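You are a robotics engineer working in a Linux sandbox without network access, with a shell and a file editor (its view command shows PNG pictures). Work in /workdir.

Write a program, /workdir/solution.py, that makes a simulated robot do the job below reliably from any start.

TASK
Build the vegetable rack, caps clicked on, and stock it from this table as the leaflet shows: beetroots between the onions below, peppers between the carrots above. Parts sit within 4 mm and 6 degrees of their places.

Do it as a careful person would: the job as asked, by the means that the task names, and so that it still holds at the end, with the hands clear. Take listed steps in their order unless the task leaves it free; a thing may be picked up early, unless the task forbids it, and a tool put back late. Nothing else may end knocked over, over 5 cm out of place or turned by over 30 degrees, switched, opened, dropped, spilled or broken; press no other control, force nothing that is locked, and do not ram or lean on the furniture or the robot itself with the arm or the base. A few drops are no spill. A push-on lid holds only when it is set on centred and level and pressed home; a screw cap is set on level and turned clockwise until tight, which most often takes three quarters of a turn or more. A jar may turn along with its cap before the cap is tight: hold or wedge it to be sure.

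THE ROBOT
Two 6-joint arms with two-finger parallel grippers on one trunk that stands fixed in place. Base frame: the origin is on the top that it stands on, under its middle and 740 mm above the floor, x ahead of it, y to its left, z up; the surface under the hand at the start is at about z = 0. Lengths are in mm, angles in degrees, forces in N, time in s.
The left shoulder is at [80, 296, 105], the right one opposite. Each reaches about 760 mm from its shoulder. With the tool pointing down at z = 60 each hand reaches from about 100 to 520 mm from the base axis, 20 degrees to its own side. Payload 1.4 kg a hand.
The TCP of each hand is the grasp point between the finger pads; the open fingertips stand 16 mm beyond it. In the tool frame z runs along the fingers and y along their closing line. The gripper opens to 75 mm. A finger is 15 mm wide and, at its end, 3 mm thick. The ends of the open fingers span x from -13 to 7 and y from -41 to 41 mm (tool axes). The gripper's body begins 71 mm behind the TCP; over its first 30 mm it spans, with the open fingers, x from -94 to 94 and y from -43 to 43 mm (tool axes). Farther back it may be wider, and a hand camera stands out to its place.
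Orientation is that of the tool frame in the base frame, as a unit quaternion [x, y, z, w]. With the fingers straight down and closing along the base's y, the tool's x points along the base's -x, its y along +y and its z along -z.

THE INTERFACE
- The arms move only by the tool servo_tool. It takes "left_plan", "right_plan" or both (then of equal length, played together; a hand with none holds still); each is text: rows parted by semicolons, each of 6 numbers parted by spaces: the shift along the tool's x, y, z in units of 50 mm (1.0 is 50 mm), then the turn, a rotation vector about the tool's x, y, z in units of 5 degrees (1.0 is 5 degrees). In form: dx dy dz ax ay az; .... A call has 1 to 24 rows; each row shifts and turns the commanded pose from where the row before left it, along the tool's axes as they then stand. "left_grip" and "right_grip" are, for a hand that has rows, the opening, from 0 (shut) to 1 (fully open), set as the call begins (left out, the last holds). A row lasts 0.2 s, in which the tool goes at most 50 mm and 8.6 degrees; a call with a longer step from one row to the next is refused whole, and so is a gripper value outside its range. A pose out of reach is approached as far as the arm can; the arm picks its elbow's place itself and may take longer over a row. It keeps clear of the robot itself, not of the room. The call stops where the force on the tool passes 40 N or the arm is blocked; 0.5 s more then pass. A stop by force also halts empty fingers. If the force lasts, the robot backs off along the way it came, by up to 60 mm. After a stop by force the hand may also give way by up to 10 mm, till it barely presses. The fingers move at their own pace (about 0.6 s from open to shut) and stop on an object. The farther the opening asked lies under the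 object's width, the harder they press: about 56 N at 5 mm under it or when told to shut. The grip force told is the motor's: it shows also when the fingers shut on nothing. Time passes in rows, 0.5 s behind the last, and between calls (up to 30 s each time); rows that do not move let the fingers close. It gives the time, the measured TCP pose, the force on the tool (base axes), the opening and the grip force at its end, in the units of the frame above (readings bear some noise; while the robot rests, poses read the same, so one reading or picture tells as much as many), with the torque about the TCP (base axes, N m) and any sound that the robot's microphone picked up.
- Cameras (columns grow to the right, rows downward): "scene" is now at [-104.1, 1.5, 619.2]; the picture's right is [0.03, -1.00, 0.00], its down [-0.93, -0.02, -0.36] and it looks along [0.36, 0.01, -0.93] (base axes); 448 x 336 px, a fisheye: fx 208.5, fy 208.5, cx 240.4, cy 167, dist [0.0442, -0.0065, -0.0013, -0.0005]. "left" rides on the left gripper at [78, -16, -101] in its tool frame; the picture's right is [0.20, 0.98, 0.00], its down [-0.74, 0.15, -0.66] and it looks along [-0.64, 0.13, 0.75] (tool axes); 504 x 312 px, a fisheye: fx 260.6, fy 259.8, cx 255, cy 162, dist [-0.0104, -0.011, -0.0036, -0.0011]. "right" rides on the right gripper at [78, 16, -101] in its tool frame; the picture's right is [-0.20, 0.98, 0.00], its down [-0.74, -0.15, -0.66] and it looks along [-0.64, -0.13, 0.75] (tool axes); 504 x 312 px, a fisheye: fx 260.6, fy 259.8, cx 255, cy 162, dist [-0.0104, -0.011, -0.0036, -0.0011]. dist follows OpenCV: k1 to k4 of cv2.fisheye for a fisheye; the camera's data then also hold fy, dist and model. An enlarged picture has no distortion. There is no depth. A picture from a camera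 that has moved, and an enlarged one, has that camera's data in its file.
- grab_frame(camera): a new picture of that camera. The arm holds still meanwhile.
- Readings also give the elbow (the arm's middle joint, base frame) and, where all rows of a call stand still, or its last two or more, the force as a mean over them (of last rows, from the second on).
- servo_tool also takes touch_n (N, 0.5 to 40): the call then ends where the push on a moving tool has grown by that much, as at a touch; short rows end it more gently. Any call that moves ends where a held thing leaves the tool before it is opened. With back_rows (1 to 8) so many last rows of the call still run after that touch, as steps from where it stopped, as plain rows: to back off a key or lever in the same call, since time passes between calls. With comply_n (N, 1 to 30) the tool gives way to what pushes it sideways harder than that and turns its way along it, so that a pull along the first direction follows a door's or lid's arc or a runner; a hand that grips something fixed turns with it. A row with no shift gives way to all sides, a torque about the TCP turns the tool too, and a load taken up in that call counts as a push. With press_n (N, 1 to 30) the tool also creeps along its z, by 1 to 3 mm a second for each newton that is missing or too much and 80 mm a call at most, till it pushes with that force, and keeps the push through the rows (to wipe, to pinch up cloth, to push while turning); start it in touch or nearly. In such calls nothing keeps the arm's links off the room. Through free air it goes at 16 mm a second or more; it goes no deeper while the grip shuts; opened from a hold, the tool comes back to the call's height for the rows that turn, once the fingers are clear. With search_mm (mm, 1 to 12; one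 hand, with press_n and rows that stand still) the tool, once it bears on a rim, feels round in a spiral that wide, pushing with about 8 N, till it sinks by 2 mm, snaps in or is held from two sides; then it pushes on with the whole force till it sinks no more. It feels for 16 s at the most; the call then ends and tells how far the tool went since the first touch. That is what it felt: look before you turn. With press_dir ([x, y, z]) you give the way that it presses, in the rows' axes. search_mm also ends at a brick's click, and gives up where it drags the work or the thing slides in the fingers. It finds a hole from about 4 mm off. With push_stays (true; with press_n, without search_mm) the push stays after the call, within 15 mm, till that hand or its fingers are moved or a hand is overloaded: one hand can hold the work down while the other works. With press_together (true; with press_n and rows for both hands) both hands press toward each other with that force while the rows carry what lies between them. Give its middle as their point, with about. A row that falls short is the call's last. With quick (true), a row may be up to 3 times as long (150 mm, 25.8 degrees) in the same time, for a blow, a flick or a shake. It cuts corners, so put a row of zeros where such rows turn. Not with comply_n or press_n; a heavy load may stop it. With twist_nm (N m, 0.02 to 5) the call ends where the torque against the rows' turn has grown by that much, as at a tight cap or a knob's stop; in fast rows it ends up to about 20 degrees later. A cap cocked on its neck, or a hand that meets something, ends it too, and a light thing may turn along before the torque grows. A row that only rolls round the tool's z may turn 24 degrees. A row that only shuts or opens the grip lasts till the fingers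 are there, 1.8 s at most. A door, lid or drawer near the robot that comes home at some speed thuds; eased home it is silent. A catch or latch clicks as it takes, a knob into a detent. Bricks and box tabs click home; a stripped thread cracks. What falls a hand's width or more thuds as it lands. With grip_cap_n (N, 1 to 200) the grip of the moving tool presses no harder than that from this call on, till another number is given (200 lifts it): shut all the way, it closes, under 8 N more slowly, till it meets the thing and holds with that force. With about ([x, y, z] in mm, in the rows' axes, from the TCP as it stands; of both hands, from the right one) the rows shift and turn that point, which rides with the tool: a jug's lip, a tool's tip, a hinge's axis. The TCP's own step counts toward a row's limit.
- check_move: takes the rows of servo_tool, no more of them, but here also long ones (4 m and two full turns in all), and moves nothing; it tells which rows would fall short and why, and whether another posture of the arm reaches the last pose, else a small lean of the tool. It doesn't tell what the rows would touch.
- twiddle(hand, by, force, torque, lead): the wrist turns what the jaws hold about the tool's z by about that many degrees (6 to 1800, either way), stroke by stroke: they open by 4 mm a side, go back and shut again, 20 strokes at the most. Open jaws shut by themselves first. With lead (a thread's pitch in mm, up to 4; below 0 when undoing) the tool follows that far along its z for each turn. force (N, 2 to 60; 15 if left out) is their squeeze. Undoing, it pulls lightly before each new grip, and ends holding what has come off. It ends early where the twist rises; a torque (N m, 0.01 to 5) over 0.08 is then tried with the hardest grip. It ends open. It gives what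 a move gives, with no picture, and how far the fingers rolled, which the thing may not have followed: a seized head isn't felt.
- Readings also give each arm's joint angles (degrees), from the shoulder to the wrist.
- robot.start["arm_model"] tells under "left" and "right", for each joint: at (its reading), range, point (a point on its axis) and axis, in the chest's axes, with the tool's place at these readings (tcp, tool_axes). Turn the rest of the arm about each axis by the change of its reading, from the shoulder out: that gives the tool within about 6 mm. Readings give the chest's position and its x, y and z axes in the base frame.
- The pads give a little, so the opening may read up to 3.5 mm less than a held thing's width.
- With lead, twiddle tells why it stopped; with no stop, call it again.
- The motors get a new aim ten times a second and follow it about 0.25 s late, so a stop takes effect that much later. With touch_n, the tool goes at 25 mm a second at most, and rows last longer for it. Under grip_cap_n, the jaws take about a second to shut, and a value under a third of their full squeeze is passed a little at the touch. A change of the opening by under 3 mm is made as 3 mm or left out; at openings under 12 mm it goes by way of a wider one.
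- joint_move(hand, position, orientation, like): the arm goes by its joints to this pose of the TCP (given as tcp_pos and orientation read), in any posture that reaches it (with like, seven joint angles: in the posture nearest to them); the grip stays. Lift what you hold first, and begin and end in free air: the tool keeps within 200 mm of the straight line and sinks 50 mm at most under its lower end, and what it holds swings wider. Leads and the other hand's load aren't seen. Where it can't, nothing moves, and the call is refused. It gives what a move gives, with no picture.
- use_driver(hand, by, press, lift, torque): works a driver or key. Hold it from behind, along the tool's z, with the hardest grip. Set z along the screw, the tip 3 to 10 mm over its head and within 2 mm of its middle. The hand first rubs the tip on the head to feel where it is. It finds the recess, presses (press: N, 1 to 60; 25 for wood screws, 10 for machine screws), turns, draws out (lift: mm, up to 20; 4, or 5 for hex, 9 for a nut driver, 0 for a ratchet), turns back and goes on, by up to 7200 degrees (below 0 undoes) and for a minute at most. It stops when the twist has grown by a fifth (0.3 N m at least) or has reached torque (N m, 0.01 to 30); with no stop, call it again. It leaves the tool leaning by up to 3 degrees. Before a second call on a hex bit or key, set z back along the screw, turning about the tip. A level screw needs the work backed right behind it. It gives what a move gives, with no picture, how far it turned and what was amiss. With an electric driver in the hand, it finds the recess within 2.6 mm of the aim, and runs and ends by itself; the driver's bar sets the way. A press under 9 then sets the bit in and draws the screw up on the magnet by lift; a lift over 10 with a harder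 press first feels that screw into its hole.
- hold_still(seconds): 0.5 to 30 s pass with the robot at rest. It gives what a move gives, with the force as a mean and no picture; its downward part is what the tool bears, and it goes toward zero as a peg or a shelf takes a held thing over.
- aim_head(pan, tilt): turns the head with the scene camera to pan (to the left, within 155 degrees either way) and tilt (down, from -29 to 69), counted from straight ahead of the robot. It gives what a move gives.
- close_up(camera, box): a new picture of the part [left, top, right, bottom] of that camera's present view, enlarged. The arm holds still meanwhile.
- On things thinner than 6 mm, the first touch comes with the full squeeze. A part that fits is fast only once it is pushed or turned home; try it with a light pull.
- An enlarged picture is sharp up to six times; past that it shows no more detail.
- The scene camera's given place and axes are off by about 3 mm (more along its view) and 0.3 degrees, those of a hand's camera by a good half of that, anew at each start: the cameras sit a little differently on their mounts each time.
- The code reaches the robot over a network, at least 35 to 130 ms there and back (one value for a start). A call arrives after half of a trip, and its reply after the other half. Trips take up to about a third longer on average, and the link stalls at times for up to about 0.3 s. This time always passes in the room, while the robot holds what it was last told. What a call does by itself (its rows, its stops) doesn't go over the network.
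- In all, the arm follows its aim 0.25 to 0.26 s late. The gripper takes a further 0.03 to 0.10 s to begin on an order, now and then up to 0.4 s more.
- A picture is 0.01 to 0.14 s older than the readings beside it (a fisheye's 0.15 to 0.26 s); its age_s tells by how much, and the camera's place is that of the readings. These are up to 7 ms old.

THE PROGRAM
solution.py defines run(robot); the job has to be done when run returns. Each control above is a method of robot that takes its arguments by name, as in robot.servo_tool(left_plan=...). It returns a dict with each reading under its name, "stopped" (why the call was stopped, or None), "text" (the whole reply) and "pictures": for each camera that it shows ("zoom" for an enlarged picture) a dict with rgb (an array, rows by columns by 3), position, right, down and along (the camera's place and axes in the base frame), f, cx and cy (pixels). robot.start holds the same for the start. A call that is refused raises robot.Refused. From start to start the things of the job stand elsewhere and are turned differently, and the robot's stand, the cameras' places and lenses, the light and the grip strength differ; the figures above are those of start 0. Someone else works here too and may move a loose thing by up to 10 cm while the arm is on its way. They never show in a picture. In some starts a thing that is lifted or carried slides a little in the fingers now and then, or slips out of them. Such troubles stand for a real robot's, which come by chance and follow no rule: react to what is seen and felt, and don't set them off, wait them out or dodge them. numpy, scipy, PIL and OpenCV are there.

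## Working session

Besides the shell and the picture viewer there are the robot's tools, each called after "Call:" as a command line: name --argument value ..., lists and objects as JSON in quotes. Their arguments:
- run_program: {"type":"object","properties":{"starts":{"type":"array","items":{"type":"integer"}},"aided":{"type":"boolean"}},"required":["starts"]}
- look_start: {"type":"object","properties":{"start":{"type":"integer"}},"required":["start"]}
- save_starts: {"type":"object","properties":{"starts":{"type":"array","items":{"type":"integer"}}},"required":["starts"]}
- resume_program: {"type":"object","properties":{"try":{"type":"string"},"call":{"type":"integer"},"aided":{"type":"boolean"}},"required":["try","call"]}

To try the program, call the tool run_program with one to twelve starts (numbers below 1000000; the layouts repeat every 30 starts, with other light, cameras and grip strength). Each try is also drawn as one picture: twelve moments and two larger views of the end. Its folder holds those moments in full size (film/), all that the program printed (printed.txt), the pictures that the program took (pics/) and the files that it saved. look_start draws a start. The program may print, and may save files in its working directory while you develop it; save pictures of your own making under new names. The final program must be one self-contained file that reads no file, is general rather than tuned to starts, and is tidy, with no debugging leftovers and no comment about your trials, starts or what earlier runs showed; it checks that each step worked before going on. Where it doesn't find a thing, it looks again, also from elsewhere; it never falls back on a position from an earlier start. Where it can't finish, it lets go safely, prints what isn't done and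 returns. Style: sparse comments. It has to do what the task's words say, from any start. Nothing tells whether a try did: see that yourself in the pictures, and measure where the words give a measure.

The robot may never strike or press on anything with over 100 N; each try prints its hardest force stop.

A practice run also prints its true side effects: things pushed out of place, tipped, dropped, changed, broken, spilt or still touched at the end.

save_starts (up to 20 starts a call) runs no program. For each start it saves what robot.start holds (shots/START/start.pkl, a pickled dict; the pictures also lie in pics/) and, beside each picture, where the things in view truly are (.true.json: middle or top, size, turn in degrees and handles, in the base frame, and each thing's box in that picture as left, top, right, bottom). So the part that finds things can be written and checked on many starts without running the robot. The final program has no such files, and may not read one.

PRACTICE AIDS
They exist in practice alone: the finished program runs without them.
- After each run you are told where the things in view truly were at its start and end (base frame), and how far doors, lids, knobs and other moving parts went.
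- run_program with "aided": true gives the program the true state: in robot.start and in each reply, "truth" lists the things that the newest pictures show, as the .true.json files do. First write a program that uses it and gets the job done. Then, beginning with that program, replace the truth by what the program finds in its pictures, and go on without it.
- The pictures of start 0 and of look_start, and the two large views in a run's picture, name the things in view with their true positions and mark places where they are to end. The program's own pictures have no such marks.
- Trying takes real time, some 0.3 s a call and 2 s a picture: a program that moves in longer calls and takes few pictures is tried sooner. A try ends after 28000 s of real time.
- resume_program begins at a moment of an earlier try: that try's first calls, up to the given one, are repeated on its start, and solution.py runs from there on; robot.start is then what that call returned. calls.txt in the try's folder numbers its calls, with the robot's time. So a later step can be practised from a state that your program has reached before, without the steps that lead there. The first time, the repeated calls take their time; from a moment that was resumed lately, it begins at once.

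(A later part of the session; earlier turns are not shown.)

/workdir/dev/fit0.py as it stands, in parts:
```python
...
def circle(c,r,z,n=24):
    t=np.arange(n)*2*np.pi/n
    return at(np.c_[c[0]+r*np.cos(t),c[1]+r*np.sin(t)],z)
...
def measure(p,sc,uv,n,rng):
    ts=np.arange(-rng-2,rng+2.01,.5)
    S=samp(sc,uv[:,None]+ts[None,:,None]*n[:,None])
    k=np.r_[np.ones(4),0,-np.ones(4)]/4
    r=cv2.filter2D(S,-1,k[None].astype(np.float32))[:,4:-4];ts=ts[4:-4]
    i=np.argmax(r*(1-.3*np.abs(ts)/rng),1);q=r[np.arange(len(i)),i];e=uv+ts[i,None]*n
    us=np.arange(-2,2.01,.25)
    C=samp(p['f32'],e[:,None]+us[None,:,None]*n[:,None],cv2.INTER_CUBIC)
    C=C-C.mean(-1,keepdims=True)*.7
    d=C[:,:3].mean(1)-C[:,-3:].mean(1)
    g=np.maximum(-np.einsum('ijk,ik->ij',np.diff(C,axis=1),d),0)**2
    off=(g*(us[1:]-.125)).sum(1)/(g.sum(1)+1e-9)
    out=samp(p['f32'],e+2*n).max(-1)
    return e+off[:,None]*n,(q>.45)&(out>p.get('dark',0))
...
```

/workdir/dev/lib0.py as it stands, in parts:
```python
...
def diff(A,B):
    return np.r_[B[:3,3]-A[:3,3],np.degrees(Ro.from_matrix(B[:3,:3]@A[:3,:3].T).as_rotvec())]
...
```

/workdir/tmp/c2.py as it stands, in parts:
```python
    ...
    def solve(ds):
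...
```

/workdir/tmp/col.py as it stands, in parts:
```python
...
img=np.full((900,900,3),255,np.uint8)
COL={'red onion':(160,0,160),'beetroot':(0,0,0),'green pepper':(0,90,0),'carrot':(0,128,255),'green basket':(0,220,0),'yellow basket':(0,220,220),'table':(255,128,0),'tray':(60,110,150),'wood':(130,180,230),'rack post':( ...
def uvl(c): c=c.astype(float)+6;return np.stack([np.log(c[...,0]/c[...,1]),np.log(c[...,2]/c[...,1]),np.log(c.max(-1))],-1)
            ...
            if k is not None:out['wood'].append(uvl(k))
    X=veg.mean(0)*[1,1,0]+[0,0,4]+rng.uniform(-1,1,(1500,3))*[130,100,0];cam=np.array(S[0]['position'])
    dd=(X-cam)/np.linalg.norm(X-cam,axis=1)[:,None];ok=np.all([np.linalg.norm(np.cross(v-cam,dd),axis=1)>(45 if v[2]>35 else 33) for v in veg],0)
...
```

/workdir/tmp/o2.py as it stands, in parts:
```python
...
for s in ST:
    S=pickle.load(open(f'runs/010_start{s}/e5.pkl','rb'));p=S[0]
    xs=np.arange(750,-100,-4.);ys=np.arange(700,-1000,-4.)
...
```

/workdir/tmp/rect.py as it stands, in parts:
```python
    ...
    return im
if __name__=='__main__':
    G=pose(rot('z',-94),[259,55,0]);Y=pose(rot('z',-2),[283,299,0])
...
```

View /workdir/tmp/a.png

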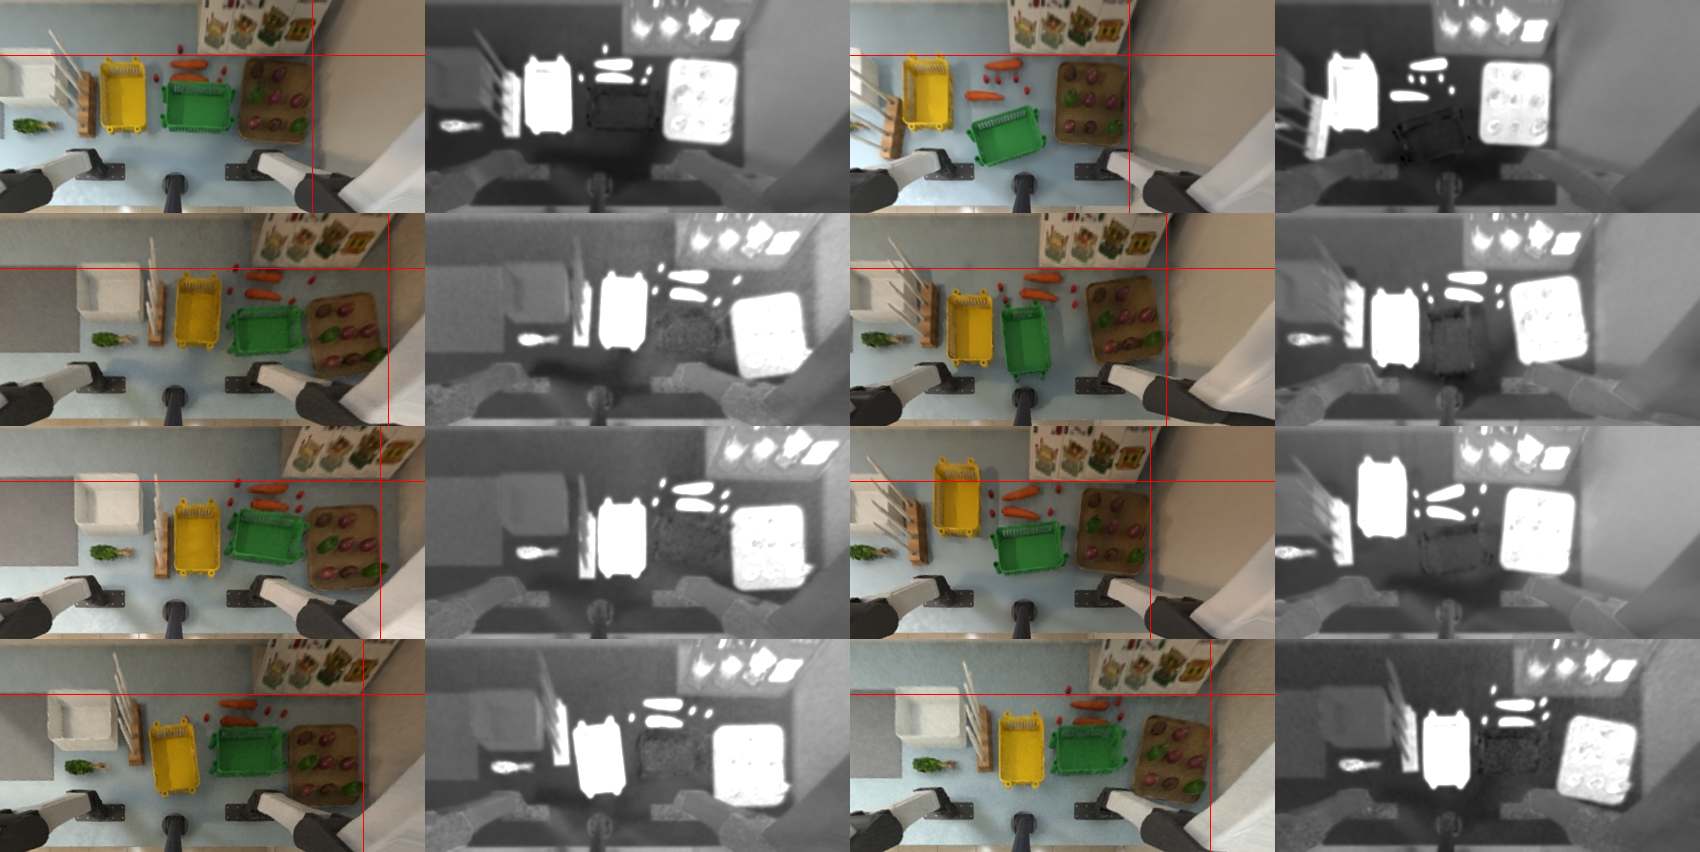

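```bash
mkdir -p /workdir/src; cd /workdir
cat > src/p1_geometry.py <<'E'
"""Builds the vegetable rack and stocks it as the leaflet shows.

Lengths are in mm and angles in degrees. A pose is a 4 x 4 matrix, and a step
is a shift followed by a rotation vector, both along the world's axes.
"""
import itertools

import cv2
import numpy as np
from scipy.sparse.csgraph import dijkstra
from scipy.spatial.transform import Rotation

norm = np.linalg.norm


class Setback(Exception):
    """A step did not work out; the table has to be looked at again."""


# ---------------------------------------------------------------- geometry

def shift(x=0.0, y=0.0, z=0.0):
    place = np.stack(np.broadcast_arrays(x, y, z), -1)
    pose = np.tile(np.eye(4), place.shape[:-1] + (1, 1))
    pose[..., :3, 3] = place
    return pose


def turn(axis, angle):
    i, j = {"x": (1, 2), "y": (2, 0), "z": (0, 1)}[axis]
    angle = np.radians(angle)
    pose = np.tile(np.eye(4), np.shape(angle) + (1, 1))
    pose[..., i, i] = pose[..., j, j] = np.cos(angle)
    pose[..., j, i] = np.sin(angle)
    pose[..., i, j] = -np.sin(angle)
    return pose


def inv(pose):
    return np.linalg.inv(pose)


def apply(pose, points):
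    return np.asarray(points) @ np.swapaxes(pose[..., :3, :3], -1, -2) + pose[..., None, :3, 3]


def unit(vectors):
    return vectors / (norm(vectors, axis=-1, keepdims=True) + 1e-12)


def stepped(pose, step):
    step = np.asarray(step, float)
    spin = Rotation.from_rotvec(step[..., 3:].reshape(-1, 3), degrees=True).as_matrix()
    result = shift(*np.moveaxis(pose[..., :3, 3] + step[..., :3], -1, 0))
    result[..., :3, :3] = spin.reshape(step.shape[:-1] + (3, 3)) @ pose[..., :3, :3]
    return result


def step_between(a, b):
    spin = b[..., :3, :3] @ np.swapaxes(a[..., :3, :3], -1, -2)
    angles = Rotation.from_matrix(spin.reshape(-1, 3, 3)).as_rotvec(degrees=True)
    return np.concatenate([b[..., :3, 3] - a[..., :3, 3], angles.reshape(spin.shape[:-1])], -1)


def distance(a, b):
    return norm(a[..., :3, 3] - b[..., :3, 3], axis=-1)


def tilt(pose):
    return np.degrees(np.arccos(np.clip(pose[..., 2, 2], -1, 1)))


def heading(pose):
    return np.degrees(np.arctan2(pose[..., 1, 0], pose[..., 0, 0]))


def levelled(pose, height):
    return shift(pose[0, 3], pose[1, 3], height) @ turn("z", heading(pose))


def grid(*axes):
    return np.array(list(itertools.product(*axes)), float)


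def span(reach, pitch):
    count = int(reach / pitch)
    return pitch * np.arange(-count, count + 1)


def spread(frame, sigmas, pose):
    """Covariance of a step of pose, from sigmas along and about the axes of frame."""
    axes = frame[:3, :3]
    lever = np.radians(np.cross(axes.T, pose[:3, 3] - frame[:3, 3]).T)
    gain = np.block([[axes, lever], [np.zeros((3, 3)), axes]]) * sigmas
    return gain @ gain.T


def ramp(value, zero, one):
    return np.clip((value - zero) / (one - zero), 0, 1)
E
cat > src/p2_vision.py <<'E'


# ------------------------------------------------------------------ shapes

class Shape:
    """A thing as a union of convex parts, with the colour class that it shows."""

    def __init__(self, colour, parts):
        self.colour = colour
        self.points = np.vstack(parts)
        self.cuts = np.cumsum([0] + [len(part) for part in parts])


def ring(radius, z, centre=(0, 0), count=32):
    angle = np.arange(count) * 2 * np.pi / count
    return np.c_[centre[0] + radius * np.cos(angle), centre[1] + radius * np.sin(angle), np.full(count, z)]


def turned(profile, centre=(0, 0)):
    return np.vstack([ring(radius, z, centre) for z, radius in profile])


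def ball(radius):
    angle = np.radians(np.arange(-82.5, 90, 15))
    return turned(zip(radius * np.sin(angle), radius * np.cos(angle)))


def bars(length, width, low, high, count=8):
    ends = np.linspace(-length / 2, length / 2, count + 1)
    return [grid(pair, (-width / 2, width / 2), (low, high)) for pair in zip(ends, ends[1:])]


def basket_wall(z, out):
    """Half length, half width and corner radius of a basket's wall."""
    grown = 0.099 * z + out
    return 107.5 + grown, 72.7 + grown, 10.7 + grown


def rounded_loop(a, b, radius, z):
    pieces = []
    for k, sign in enumerate(((1, 1), (-1, 1), (-1, -1), (1, -1))):
        angle = np.radians(90 * k + np.linspace(0, 90, 6))
        arc = np.multiply(sign, (a - radius, b - radius)) + radius * np.c_[np.cos(angle), np.sin(angle)]
        following = arc[-1] * ((1, -1) if k % 2 else (-1, 1))
        pieces += [arc, np.linspace(arc[-1], following, 9 if k % 2 else 13)[1:-1]]
    loop = np.vstack(pieces)
    return np.c_[loop, np.full(len(loop), z)]


def basket_shape(colour, lug_radius, lug_foot):
    half, low, high = 0.92, 14.45, 47.8
    parts = []

    def band(loops, indices=None):
        for i in indices or range(len(loops[0])):
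            parts.append(np.array([loop[j] for loop in loops for j in (i - 1, i)]))

    def wall(z, out):
        return rounded_loop(*basket_wall(z, out), z)

    parts.append(np.vstack([wall(0, 0), wall(3, 0)]))
    band([wall(0, 0), wall(0, -2 * half), wall(low, half), wall(low, -half)])
    band([wall(z, out) for z in (high, 59.8) for out in (-half, half)])
    band([rounded_loop(114.8 + x, 79.9 + x, 18 + x, 59.8 + y) for x, y, _ in ring(2.1, 0, count=12)])
    slots = ((15, 12.55, 6.28), (10, 11.83, 5.7))
    for side in range(4):
        (count, pitch, width), other = slots[side % 2], slots[1 - side % 2]
        first = (1 - count) / 2 * pitch - width / 2
        faces = []
        for z, out in itertools.product((low, high), (-half, half)):
            a, b, radius = basket_wall(z, out)
            a, b = (b, a) if side % 2 else (a, b)
            angle = np.radians(np.linspace(180, 90, 4))
            line = [(-a, (other[0] - 1) / 2 * other[1] + other[2] / 2)]
            line += list(np.c_[radius - a + radius * np.cos(angle), b - radius + radius * np.sin(angle)])
            line += [(first + k * pitch + e, b) for k in range(count) for e in (0, width)]
            faces.append(apply(turn("z", 90 * side), np.c_[line, np.full(len(line), z)]))
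        band(faces, [*range(1, 6), *range(7, len(faces[0]), 2)])
    for x, y in LUGS:
        parts.append(turned([(lug_foot, lug_radius), (RIM, lug_radius)], (x, y)))
        parts.append(grid((x, np.sign(x) * 113), (y - 1.5, y + 1.5), (lug_foot + 2, RIM - 2)))
    return Shape(colour, parts)


LUGS = grid((-126.5, 126.5), (-50, 50))
RIM, FLOOR, RING_FOOT = 62.0, 3.0, 43.8
POST_LENGTH, SHOULDER = 190.0, 160.0
HOLDER_PLACES, HOLDER_FLOOR = (-90, -30, 30, 90), 6.0

SHAPES = {
    "green": basket_shape("green", 11.5, 0.0),
    "yellow": basket_shape("yellow", 12.0, RING_FOOT),
    "holder": Shape("wood", bars(240, 60, 0, HOLDER_FLOOR) + bars(230, 41, 0, 36)),
    "post": Shape("white", [turned([(z, 7.5), (z + 20, 7.5)]) for z in range(0, 160, 20)]
                  + [turned([(SHOULDER, 5), (185, 5), (POST_LENGTH, 2.2)])]),
    "cap": Shape("red", [turned([(0, 11.5), (16.5, 11.5), (18, 10)])]),
    "onion": Shape("purple", [ball(25)]),
    "beetroot": Shape("purple", [ball(23)]),
    "pepper": Shape("pepper", [turned([(-37, 12), (-30, 19), (-12, 24), (8, 26), (18, 24), (25, 16)])]),
    "carrot": Shape("orange", [turned([(-82, 3), (-76, 6.5), (-40, 10.5), (0, 13.5), (40, 15.5), (56, 14.5), (62, 8)])]),
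}


# ------------------------------------------------------------------ vision

# Limits (from 0 to 1, from 1 to 0) on magenta = log(rb / gg) and warmth = log(r / b) / 2.
COLOURS = {
    "green": {"magenta": (-9, -8, -0.8, -0.3), "warmth": (-9, -8, 0.15, 0.35)},
    "yellow": {"magenta": (-9, -8, -0.8, -0.4), "warmth": (0.3, 0.55, 8, 9), "redness": (-0.05, 0.1, 8, 9)},
    "pepper": {"magenta": (-9, -8, -0.65, -0.4), "warmth": (0.1, 0.22, 8, 9), "redness": (-9, -8, 0.03, 0.15)},
    "orange": {"magenta": (-0.8, -0.55, 0.3, 0.6), "warmth": (0.5, 0.65, 8, 9)},
    "red": {"magenta": (0.45, 0.8, 8, 9), "warmth": (0.3, 0.5, 8, 9)},
    "purple": {"magenta": (-0.14, -0.02, 8, 9), "warmth": (0.12, 0.24, 0.62, 0.75)},
    "wood": {"magenta": (-0.55, -0.4, 0.03, 0.15), "warmth": (0.16, 0.28, 0.62, 0.75)},
    "white": {"magenta": (-0.6, -0.35, 0.05, 0.2), "warmth": (-0.12, -0.04, 0.3, 0.4), "light": (50, 70, 998, 999)},
}


class Shot:
    """A picture with its camera's pose, the doubt in that pose and the robot's outline."""

    def __init__(self, picture, pose, doubt):
        self.rgb = picture["rgb"].astype(np.float32)
        self.size = np.array(self.rgb.shape[1::-1])
        self.focal = np.array([picture["f"], picture.get("fy", picture["f"])])
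        self.centre = np.array([picture["cx"], picture["cy"]])
        self.bend = picture["dist"] if picture.get("model") == "fisheye" else None
        self.pose, self.doubt = pose, doubt
        self.hidden = np.zeros(self.rgb.shape[:2], np.uint8)
        smooth = cv2.GaussianBlur(self.rgb, (0, 0), 0.7)
        r, g, b = np.moveaxis(np.log(smooth + 6), -1, 0)
        self.maps = {"magenta": r + b - 2 * g, "warmth": (r - b) / 2, "redness": r - g, "light": smooth.max(-1)}

    @property
    def eye(self):
        return self.pose[:3, 3]

    def colour(self, name):
        if name not in self.maps:
            self.maps[name] = np.min([np.minimum(ramp(self.maps[key], a, b), ramp(self.maps[key], d, c))
                                      for key, (a, b, c, d) in COLOURS[name].items()], 0)
        return self.maps[name]

    def pixels(self, points):
        local = (points - self.eye) @ self.pose[:3, :3]
        flat, depth = local[..., :2], local[..., 2:]
        if self.bend is None:
            return self.centre + self.focal * flat / np.maximum(depth, 1)
        radius = norm(flat, axis=-1, keepdims=True) + 1e-9
        angle = np.minimum(np.arctan2(radius, depth), 1.5)
        angle = angle * np.polyval([*self.bend[::-1], 1], angle ** 2)
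        return self.centre + self.focal * flat * angle / radius

    def sample(self, image, pixels, how=cv2.INTER_LINEAR):
        flat = np.asarray(pixels, np.float32).reshape(-1, 2)
        padded = np.resize(flat, (len(flat) // 1024 + 1, 1024, 2))
        values = cv2.remap(image, padded, None, how, borderMode=cv2.BORDER_REPLICATE)
        return values.reshape((-1,) + image.shape[2:])[:len(flat)].reshape(pixels.shape[:-1] + image.shape[2:])

    def shows(self, pixels, border=3):
        inside = ((pixels >= border) & (pixels < self.size - 1 - border)).all(-1)
        return inside & (self.sample(self.hidden, pixels, cv2.INTER_NEAREST) == 0)

    def hide(self, parts):
        for part in parts:
            front = part[(part - self.eye) @ self.pose[:3, 2] > 12]
            if len(front) > 2:
                corners = np.clip(self.pixels(front), -20000, 20000).astype(np.int32)
                cv2.fillConvexPoly(self.hidden, cv2.convexHull(corners), 1)

    def plan(self, name, height, area, pitch):
        """The map of that name as seen from above, at a height; also the points looked at."""
        xs, ys = (np.arange(low, high, pitch) for low, high in area)
        points = np.stack(np.broadcast_arrays(xs[:, None], ys, height), -1)
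        pixels = self.pixels(points)
        return self.sample(self.colour(name), pixels) * self.shows(pixels, 0), points

    def outline(self, shape, pose, gap=1.4, pitch=4.0):
        """Points of the shape's silhouette that have gap pixels free outside, with pixels and normals."""
        pixels = np.clip(self.pixels(apply(pose, shape.points)), -2500, 2500).astype(np.float32)
        fine = np.round((pixels * 3 + 1) * 16).astype(np.int32)
        mask = np.zeros(self.size[::-1] * 3, np.uint8)
        edges = []
        for first, last in zip(shape.cuts, shape.cuts[1:]):
            hull = first + cv2.convexHull(pixels[first:last], returnPoints=False)[:, 0]
            cv2.fillConvexPoly(mask, fine[hull], 1, 8, 4)
            edges.append(np.c_[hull, np.append(hull[1:], hull[0])])
        a, b = np.vstack(edges).T
        along = pixels[b] - pixels[a]
        length = norm(along, axis=1)
        run = np.cumsum(length)
        marks = np.arange(pitch / 2, run[-1], pitch)
        k = np.searchsorted(run, marks)
        share = ((run[k] - marks) / length[k])[:, None]
        points = shape.points[a[k]] * share + shape.points[b[k]] * (1 - share)
        normals = unit(along[k, ::-1] * (1, -1))
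        spots = self.pixels(apply(pose, points))
        probes = spots[:, None] + np.r_[-1.4, np.linspace(0.6, gap, 6)][:, None] * normals[:, None]
        covered = self.sample(mask, probes * 3 + 1, cv2.INTER_NEAREST) > 0
        good = covered[:, 0] & ~covered[:, 1:].any(1) & self.shows(spots) & self.shows(probes[:, 0])
        return points[good], spots[good], normals[good]

    def edges(self, colour, spots, normals, reach):
        """Where the edge lies along each normal, to a fraction of a pixel, and whether it is clear."""
        offsets = np.arange(-reach - 2, reach + 2.1, 0.5)
        lines = spots[:, None] + offsets[:, None] * normals[:, None]
        inner = np.r_[np.ones(4), np.zeros(5)][None].astype(np.float32) / 4
        drop = inner - inner[:, ::-1]
        share = self.sample(self.colour(colour), lines)
        if colour == "white":
            contrast = norm(cv2.filter2D(self.sample(self.rgb, lines), -1, drop), axis=-1)
            strength = cv2.filter2D(share, -1, inner) * contrast / (contrast + 9)
        else:
            strength = cv2.filter2D(share, -1, drop)
        strength, offsets = strength[:, 4:-4], offsets[4:-4]
        best = np.argmax(strength * (1 - 0.3 * np.abs(offsets) / reach), 1)
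        found = spots + offsets[best, None] * normals
        near = np.arange(-2, 2.1, 0.25)
        rgb = self.sample(self.rgb, found[:, None] + near[:, None] * normals[:, None], cv2.INTER_CUBIC)
        if colour != "white":
            rgb = rgb - 0.7 * rgb.mean(-1, keepdims=True)
        across = rgb[:, -3:].mean(1) - rgb[:, :3].mean(1)
        slope = np.maximum(np.einsum("ijk,ik->ij", np.diff(rgb, axis=1), across), 0) ** 2
        found = found + (slope @ (near[1:] - 0.125) / (slope.sum(1) + 1e-9))[:, None] * normals
        return found, strength[np.arange(len(best)), best] > 0.45

    def scores(self, shape, pose, candidates, depths=(1.5, 4.0)):
        """How well the silhouette fits the picture at each of the candidate poses near pose."""
        points, spots, normals = self.outline(shape, pose, gap=8, pitch=3)
        if len(points) < 12:
            return np.zeros(len(candidates))
        keep = np.linspace(0, len(points) - 1, min(len(points), 90)).astype(int)
        points, normals = points[keep], normals[keep]
        zoom = self.focal[0] / distance(self.pose, pose)
        spots = self.pixels(apply(candidates, points))
        image, total, count = self.colour(shape.colour), 0, 0
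        for depth in depths:
            inner, outer = (spots + sign * max(depth * zoom, 1) * normals for sign in (-1, 1))
            if shape.colour == "white":
                contrast = norm(self.sample(self.rgb, inner) - self.sample(self.rgb, outer), axis=-1)
                value = self.sample(image, inner) * contrast / (contrast + 9)
            else:
                value = self.sample(image, inner) - 0.7 * self.sample(image, outer)
            seen = self.shows(inner) & self.shows(outer)
            total, count = total + (value * seen).sum(1), count + seen.sum(1)
        return total / np.maximum(count, 0.7 * len(depths) * len(points))

    def search(self, shape, pose, candidates, depths=(1.5, 4.0)):
        scores = self.scores(shape, pose, candidates, depths)
        return candidates[scores.argmax()], scores.max()

    def fit(self, shape, pose, cover, start=None, reaches=(6, 4, 3, 2, 2)):
        """Updates a pose and its covariance by the silhouette's edges; also tells the share that matched."""
        prior = inv(cover)
        nudges = np.vstack([np.zeros(6), 0.01 * np.eye(6)])
        now = pose if start is None else start
        for reach in reaches:
            points, spots, normals = self.outline(shape, now, gap=1.4 if reach <= 3 else 2.5 * reach)
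            if len(points) < 12:
                return pose, cover, 0.0
            found, clear = self.edges(shape.colour, spots, normals, reach)
            for _ in range(3):
                misses = ((self.pixels(apply(stepped(now, nudges), points)) - found) * normals).sum(-1)
                slopes = (misses[1:] - misses[0]) / 0.01
                weights = clear / (1 + (misses[0] / max(0.6, reach / 4)) ** 2)
                weights *= min(1, 60 / (weights.sum() + 1e-9)) / 0.6 ** 2
                info = (slopes * weights) @ slopes.T
                pull = slopes @ (weights * misses[0]) + prior @ step_between(pose, now)
                now = stepped(now, -np.linalg.solve(info + prior, pull))
        matched = (clear & (np.abs(misses[0]) < 1.2)).sum() / max(len(points), 30)
        blur = inv(np.eye(6) + info @ spread(self.pose, self.doubt, now))
        cover = inv(prior + blur @ info)
        return stepped(pose, cover @ blur @ (info + prior) @ step_between(pose, now)), cover, matched


def patches(share, points, closing=1):
    """The connected patches of a plan view, each as its points."""
    kernel = cv2.getStructuringElement(cv2.MORPH_ELLIPSE, (2 * closing + 1,) * 2)
    mask = cv2.morphologyEx((share > 0.5).astype(np.uint8), cv2.MORPH_CLOSE, kernel)
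    mask = cv2.morphologyEx(mask, cv2.MORPH_OPEN, np.ones((3, 3), np.uint8))
    count, labels, stats, _ = cv2.connectedComponentsWithStats(mask)
    return [points[labels == k] for k in range(1, count) if stats[k, cv2.CC_STAT_AREA] > 20]


def frame_of(patch):
    """Pose, length and width of the smallest rectangle round a patch."""
    (x, y), (length, width), angle = cv2.minAreaRect(patch[:, :2].astype(np.float32))
    if width > length:
        length, width, angle = width, length, angle + 90
    return shift(x, y, patch[0, 2]) @ turn("z", angle), length, width
E
cat > tmp/v1.py <<'E'
import pickle,json,time
exec(open('src/p1_geometry.py').read());exec(open('src/p2_vision.py').read())
np.set_printoptions(precision=2,suppress=True,linewidth=170)
def cam(p):
    T=shift(*p['position']);T[:3,:3]=Rotation.from_matrix(np.c_[p['right'],p['down'],p['along']]).as_matrix();return T
def mk(p): return Shot(p,cam(p),np.array([.1]*3+[.01]*3))
def truth(s): return json.load(open(f'shots/{s%30}/pics/000_scene.true.json'))['things']
def draw(shot,items,s=2):
    im=cv2.resize(shot.rgb[:,:,::-1].astype(np.uint8),None,fx=s,fy=s,interpolation=cv2.INTER_CUBIC)
    for name,T in items:
        for u in shot.outline(SHAPES[name],T)[1]: cv2.circle(im,tuple(np.round(((u+.5)*s-.5)*16).astype(int)),14,(255,255,0),-1,cv2.LINE_AA,4)
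    return im
def best(shots,X):
    return max(shots,key=lambda s:np.min([s.pixels(X).min(),(s.size-s.pixels(X)).min()]))
ST=[0,2,4,13,18,23,9,21]
AREA=((-50,600),(-900,640))
if __name__=='__main__':
  ims=[]
  for s in ST:
    S=[mk(p) for p in pickle.load(open(f'runs/010_start{s}/e5.pkl','rb'))];th=truth(s)
    for name,z in (('green',35),('yellow',35),('holder',20)):
        t0=time.time();shape=SHAPES[name]
        fs=[frame_of(p)+(len(p)*16,) for p in patches(*S[0].plan(shape.colour,z,AREA,4),3)]
        if name=='holder':print('  ',[(f[0][:2,3].round().tolist(),round(f[1]),round(f[2]),f[3]) for f in fs if f[3]>3000])
        L,W=(250,75) if name=='holder' else (290,190)
        T=min(fs,key=lambda f:abs(f[1]-L)+2*abs(f[2]-W))[0];T=levelled(T,0)
        sh=best(S[1:],T[:3,3])
        T1,sc=sh.search(shape,T,stepped(T,grid(span(24,3),span(24,3),[0],[0],[0],span(9,1.5))),(3,7))
        T2,C,m=sh.fit(shape,T1,np.diag([5,5,3,.5,.5,3.])**2)
        tt=[t for t in th if t['name'].startswith(name if name!='holder' else 'rack post')];c=np.mean([t['centre'] for t in tt],0)
        print(s,name,'%.2f %.2f'%(sc,m),T[:2,3]-c[:2],T1[:2,3]-c[:2],T2[:3,3]-c*[1,1,0],round((heading(T2)-tt[0]['yaw']+45)%90-45,1),tilt(T2).round(2),np.sqrt(np.diag(C)),'%.1fs'%(time.time()-t0))
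        if name=='holder':
            im=draw(sh,[(name,T2)]+[('post',T2@shift(x,0,6)) for x in HOLDER_PLACES]);u=(sh.pixels(T2[:3,3]+[0,0,60])*2).astype(int)
            ims.append(cv2.getRectSubPix(im,(460,560),tuple(map(float,u))))
  cv2.imwrite('tmp/a.png',np.vstack([np.hstack(ims[:4]),np.hstack(ims[4:])]))
E
python3 tmp/v1.py
```

```text
0 green 0.85 0.70 [ 14.16 200.72] [  5.16 203.72] [  8.1  202.73  -4.42] -0.8 1.12 [0.66 0.37 0.99 0.26 0.33 0.17] 0.1s
0 yellow 0.82 0.88 [16.  7.] [ 4. -2.] [ 5.9   1.04 -5.86] -0.8 0.5 [0.52 0.32 0.72 0.27 0.2  0.09] 0.1s
   [([335.0, -387.0], 319, 265, 64880), ([320.0, 318.0], 244, 108, 18176)]
0 holder 0.61 0.83 [  5.  -29.5] [ 5.  -5.5] [ 3.33 -2.78  0.19] -0.2 0.52 [0.94 0.82 1.46 0.47 0.3  0.2 ] 0.1s
2 green 0.81 0.65 [ 43.78 223.11] [ 34.78 226.11] [ 37.46 223.03  -9.52] 0.1 0.28 [0.51 0.45 0.76 0.22 0.3  0.1 ] 0.1s
2 yellow 0.98 0.99 [15.02 -0.57] [-2.98 -0.57] [ 3.17 -0.77 -7.39] -0.0 0.27 [1.27 0.32 1.49 0.26 0.43 0.11] 0.1s
   [([253.0, -655.0], 313, 275, 64288), ([333.0, 66.0], 245, 58, 9984), ([482.0, -874.0], 232, 52, 11472), ([570.0, -598.0], 292, 56, 9024)]
2 holder 0.73 0.53 [-1.26 -3.89] [ 1.74 -0.89] [-1.73 -3.1   2.21] 0.2 1.82 [1.14 0.24 1.8  0.44 0.31 0.09] 0.1s
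4 green 0.89 0.65 [ 60.12 200.28] [ 51.12 206.28] [ 47.3  208.66   4.77] -0.6 0.85 [0.54 0.45 0.74 0.24 0.28 0.13] 0.1s
4 yellow 0.89 0.83 [18. -4.] [ 6. -4.] [ 1.53 -2.31  2.82] -0.2 0.2 [0.78 0.28 1.23 0.24 0.31 0.07] 0.1s
   [([256.0, -651.0], 322, 280, 67536), ([260.0, 42.0], 244, 76, 13248), ([572.0, -830.0], 140, 52, 4736)]
4 holder 0.66 0.55 [ 2.   -9.75] [ 2.   -0.75] [-1.1 -4.3  5.4] 0.4 0.18 [0.92 0.2  1.78 0.45 0.37 0.08] 0.1s
13 green 0.90 0.63 [ 62.   207.67] [ 53.   210.67] [ 54.54 209.68  -5.12] -0.5 0.5 [0.52 0.36 0.71 0.24 0.28 0.13] 0.1s
13 yellow 0.86 0.79 [9.48 1.18] [-2.52  1.18] [-2.58 -0.2  -4.76] -0.2 0.18 [0.45 0.26 0.67 0.25 0.2  0.06] 0.1s
   [([236.0, -574.0], 316, 276, 65440), ([362.0, 136.0], 248, 88, 14912), ([581.0, -598.0], 270, 43, 6848)]
13 holder 0.75 0.59 [ -5. -22.] [-5. -1.] [-8.9  -2.9   6.12] -0.1 1.04 [1.24 0.45 1.91 0.44 0.35 0.1 ] 0.1s
18 green 0.93 0.68 [-51.28 217.51] [-60.28 214.51] [-59.49 215.9   -2.11] 0.3 0.23 [0.32 0.22 0.51 0.21 0.23 0.1 ] 0.1s
18 yellow 0.52 0.43 [22. 19.] [16. 10.] [ 16.29  13.86 -10.6 ] -0.4 1.83 [0.8  0.74 1.13 0.3  0.26 0.15] 0.1s
   [([228.0, 501.0], 232, 80, 12704), ([324.0, -251.0], 317, 261, 64336), ([354.0, 454.0], 184, 36, 5408)]
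18 holder 0.48 0.53 [ 7.55 -8.1 ] [1.55 3.9 ] [3.16 2.34 0.97] -0.1 0.24 [1.23 1.35 1.58 0.48 0.46 0.45] 0.1s
23 green 0.93 0.74 [-25.8  261.65] [-31.8  261.65] [-33.16 260.51  -0.86] -0.5 0.33 [0.36 0.25 0.57 0.24 0.23 0.06] 0.1s
23 yellow 0.85 0.83 [14. 10.] [2. 1.] [ 1.99  1.66 -1.42] -0.2 0.42 [0.47 0.34 0.75 0.24 0.23 0.09] 0.1s
   [([310.0, -381.0], 322, 271, 67072), ([332.0, 372.0], 252, 72, 16480)]
23 holder 0.84 0.85 [ 4.25 -0.25] [1.25 2.75] [-0.87 -1.55  4.12] 0.1 0.46 [0.96 0.88 1.44 0.47 0.29 0.21] 0.1s
9 green 0.93 0.79 [-13.35 217.5 ] [-22.35 217.5 ] [-22.52 218.04  -1.89] -0.3 0.53 [0.53 0.23 0.83 0.23 0.33 0.14] 0.1s
9 yellow 0.78 0.79 [22. 16.] [ 4. 10.] [3.91 8.48 0.32] -1.2 1.25 [0.95 0.45 1.14 0.28 0.25 0.12] 0.1s
   [([318.0, -338.0], 324, 272, 67728), ([316.0, 424.0], 256, 77, 16880), ([418.0, 344.0], 176, 32, 5376), ([576.0, -288.0], 256, 44, 6640)]
9 holder 0.86 0.82 [6. 7.] [3. 7.] [-1.64  2.23  5.53] -0.0 0.39 [0.91 0.98 1.41 0.46 0.28 0.2 ] 0.1s
21 green 0.85 0.62 [ 55.62 223.3 ] [ 46.62 229.3 ] [ 47.65 227.32  -2.68] 0.1 0.2 [0.53 0.33 0.71 0.24 0.28 0.13] 0.1s
21 yellow 0.92 0.84 [18.  7.] [6. 4.] [ 4.91  4.89 -2.14] -0.5 0.31 [0.49 0.27 0.68 0.25 0.19 0.06] 0.1s
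   [([257.0, -570.0], 314, 267, 62944), ([338.0, 144.0], 248, 80, 13760)]
21 holder 0.71 0.56 [  4.75 -12.75] [4.75 5.25] [2.36 2.9  2.7 ] -0.0 0.71 [1.2  0.45 1.81 0.45 0.31 0.1 ] 0.1s
```

View /workdir/tmp/a.png

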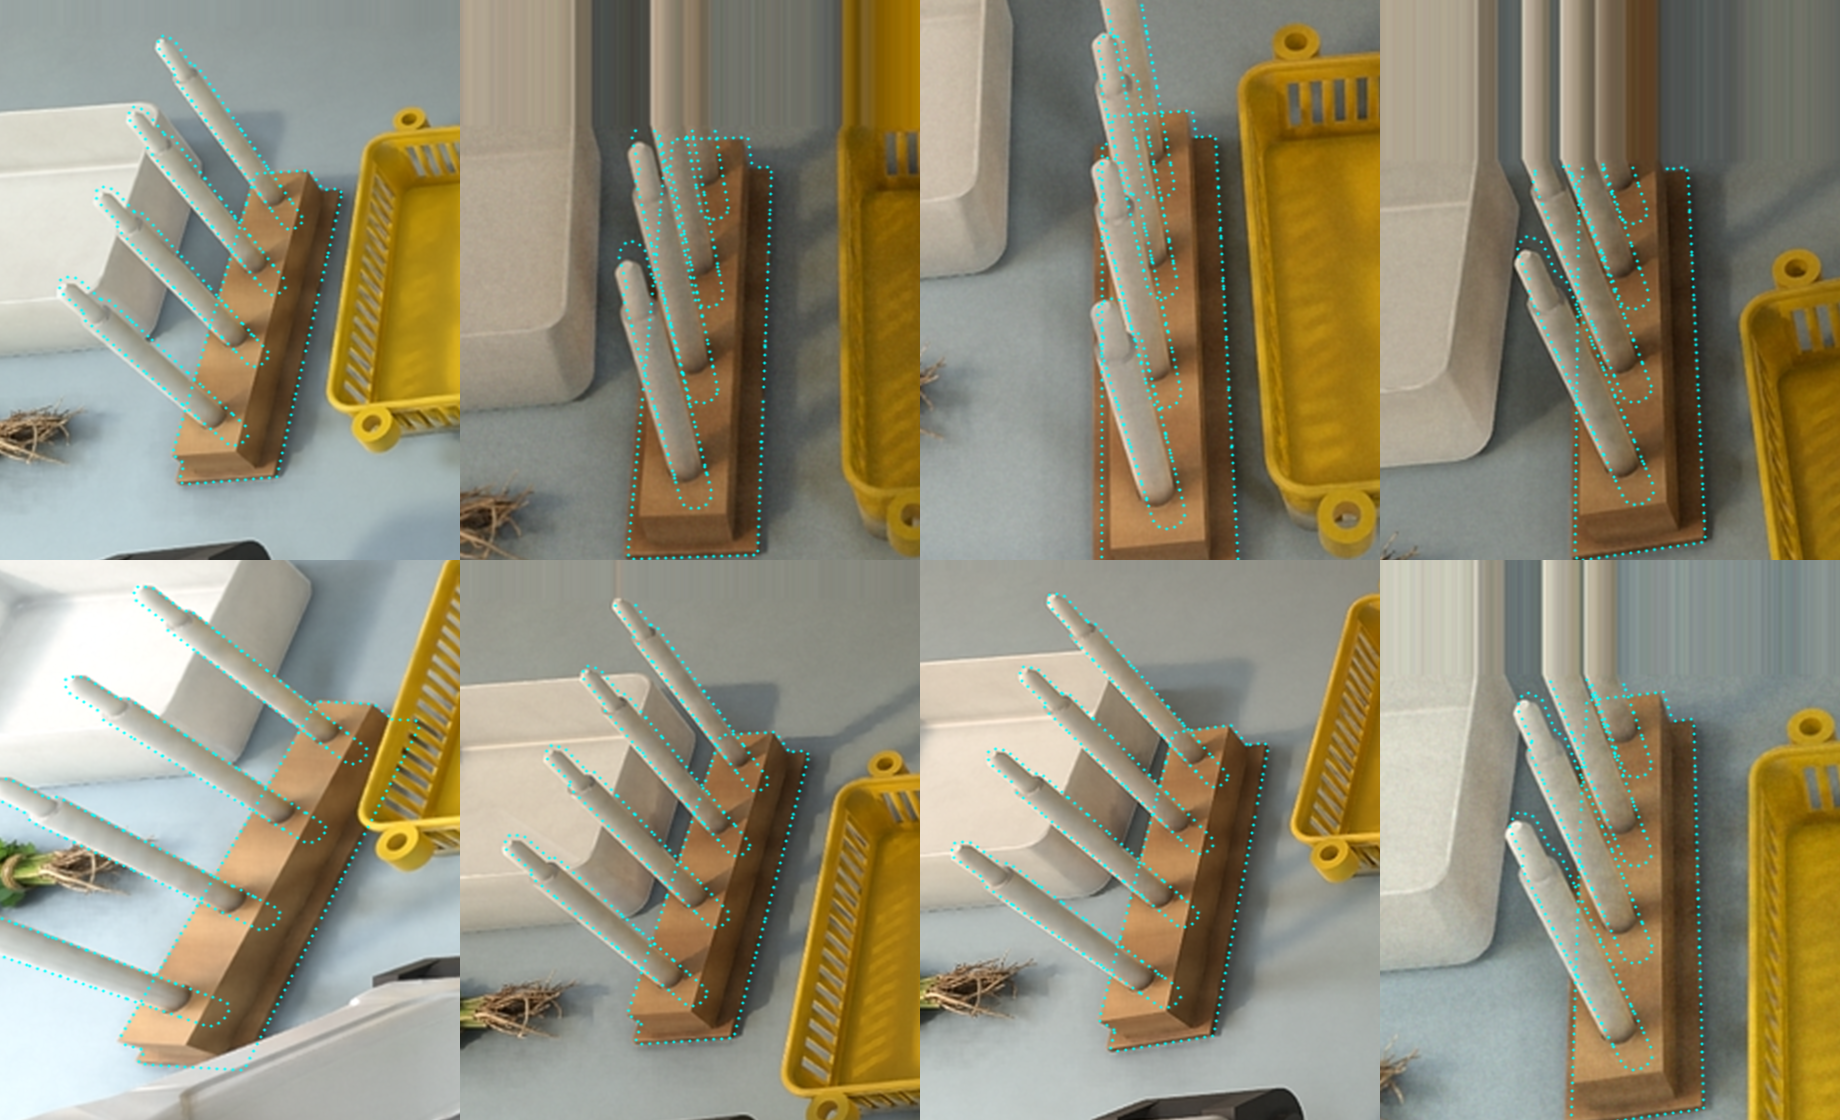

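```bash
cd /workdir; cat > tmp/v2.py <<'E'
exec(open('tmp/v1.py').read().split("if __name__")[0])
from scipy.optimize import least_squares
DATA=[];ims=[]
for s in ST:
    S=[mk(p) for p in pickle.load(open(f'runs/010_start{s}/e5.pkl','rb'))];th=truth(s);obs=[]
    for name in ('green','yellow'):
        shape=SHAPES[name];t=[t for t in th if t['name']==name+' basket'][0];Tt=shift(*t['centre'][:2],0)@turn('z',t['yaw'])
        T=Tt;C=np.diag([8,8,8,1,1,3.])**2;ms=[]
        for k,sh in enumerate(sorted(S[1:],key=lambda s:-np.min([s.pixels(Tt[:3,3]).min(),(s.size-s.pixels(Tt[:3,3])).min()]))[:3]):
            if k==0:T=sh.search(shape,T,stepped(T,grid(span(12,2),span(12,2),[0],[0],[0],span(3,1.5))),(3,7))[0]
            T,C,m=sh.fit(shape,T,C);ms.append(round(m,2))
            if k==0 and name=='green':ims.append(cv2.getRectSubPix(draw(sh,[(name,T)]),(640,440),tuple(map(float,sh.pixels(T[:3,3])*2))))
        obs.append((Tt,T,C));print(s,name,ms,step_between(Tt,T))
    c=S[0].pose
    def res(x):
        F=stepped(c,x)@inv(c);return np.r_[np.concatenate([step_between(a,F@b)/np.sqrt(np.diag(C)+np.array([.3,.3,.1,.05,.05,.3])**2) for a,b,C in obs]),x/[4,4,4,.3,.3,.3]]
    r=least_squares(res,np.zeros(6));print('   cam',r.x,r.fun[:12])
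    for sh in S: sh.pose=stepped(c,r.x)@inv(c)@sh.pose
    DATA.append((s,[sh.pose for sh in S]))
pickle.dump(dict(DATA),open('tmp/cams.pkl','wb'))
cv2.imwrite('tmp/a.png',np.vstack([np.hstack(ims[:3]),np.hstack(ims[3:6])]))
E
python3 tmp/v2.py
```

```text
0 green [np.float64(0.73), np.float64(0.75), np.float64(0.82)] [ 5.18 -0.68 -4.42  0.11  2.46 -0.87]
0 yellow [np.float64(0.88), np.float64(0.99), np.float64(0.9)] [ 6.61  1.46 -6.79 -0.05 -0.75 -0.94]
   cam [-7.15 -3.95  4.44  0.12 -0.15  0.33] [ 0.27 -3.03  1.49  1.29  9.11 -1.72 -0.04  3.43 -1.53  0.35 -5.46 -1.97]
2 green [np.float64(0.68), np.float64(0.76), np.float64(0.45)] [  6.61  -3.4  -11.51  -0.58   0.32  -0.22]
2 yellow [np.float64(0.97), np.float64(0.76), np.float64(0.78)] [  5.79  -0.96 -10.43   0.19  -0.1   -0.18]
   cam [-5.62  2.58 11.06  0.04 -0.   -0.16] [ 0.18 -3.07 -1.16 -2.86  1.42 -1.21 -0.02  2.45  0.92  1.16 -0.71 -1.11]
4 green [np.float64(0.66), np.float64(0.82), np.float64(0.36)] [ 0.52 -4.89  5.44 -0.4   0.75 -0.62]
4 yellow [np.float64(0.79), np.float64(0.69), np.float64(0.86)] [ 0.75 -2.55  4.64 -0.21  0.9  -0.12]
   cam [-7.28 -0.08 -7.66  0.26 -0.57  0.12] [ 0.42 -3.19 -0.06 -0.79  0.87 -1.57 -0.23  2.64  0.37  0.27  1.83  0.02]
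13 green [np.float64(0.62), np.float64(0.73), np.float64(0.5)] [-1.29 -1.11 -5.37 -0.28  0.56 -0.57]
13 yellow [np.float64(0.78), np.float64(0.98), np.float64(0.98)] [-2.18 -0.06 -5.26  0.11 -0.24 -0.19]
   cam [ 0.44  0.16  4.65  0.03 -0.12  0.  ] [ 0.94 -1.49 -0.26 -1.29  2.04 -1.81 -0.96  1.3   0.12  0.77 -1.91 -0.61]
18 green [np.float64(0.7), np.float64(0.97), 0.0] [ 4.97  3.61 -2.29  0.15 -0.28  0.3 ]
18 yellow [np.float64(0.45), np.float64(0.52), np.float64(0.29)] [ 22.34  19.53 -19.38  -3.05  -0.31  -0.88]
   cam [ -9.39 -25.98   1.93   1.41  -0.12   0.59] [ -9.49 -11.61   4.64   7.69  -1.66   2.82  15.37  22.35  -8.25  -6.2   -2.25  -0.93]
23 green [np.float64(0.73), np.float64(0.64), np.float64(0.9)] [ 1.27  0.8  -1.09  0.13 -0.54 -0.43]
23 yellow [np.float64(0.85), np.float64(0.99), np.float64(0.88)] [ 2.33  2.04 -2.04  0.12 -0.59 -0.35]
   cam [ 2.99 -2.37  3.61 -0.    0.4   0.2 ] [-0.36 -1.51  0.84  0.58 -0.75 -0.74  0.33  1.91 -1.22  0.48 -0.99 -0.45]
9 green [np.float64(0.81), np.float64(0.65), np.float64(0.8)] [ 2.02  3.87 -0.96  0.11  1.11 -0.18]
9 yellow [np.float64(0.8), np.float64(0.58), np.float64(0.7)] [ 4.73  8.89 -0.41 -0.34  1.32 -1.13]
   cam [-11.38  -2.55  -4.08  -0.15  -0.77  -0.21] [-2.07 -4.62 -1.17 -0.19  1.49 -1.28  3.85  6.29  2.07 -2.21  3.23 -4.4 ]
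21 green [np.float64(0.61), np.float64(0.76), np.float64(0.77)] [ 3.42  3.29 -2.73 -0.02  0.28  0.1 ]
21 yellow [np.float64(0.84), np.float64(0.98), np.float64(1.0)] [ 5.05  5.01 -2.39  0.27 -0.38 -0.52]
   cam [-3.43 -4.35  2.99 -0.13  0.11  0.25] [-0.49 -2.34  0.15 -0.78  1.77  1.12  0.61  2.24 -0.27  0.72 -1.46 -0.87]
```

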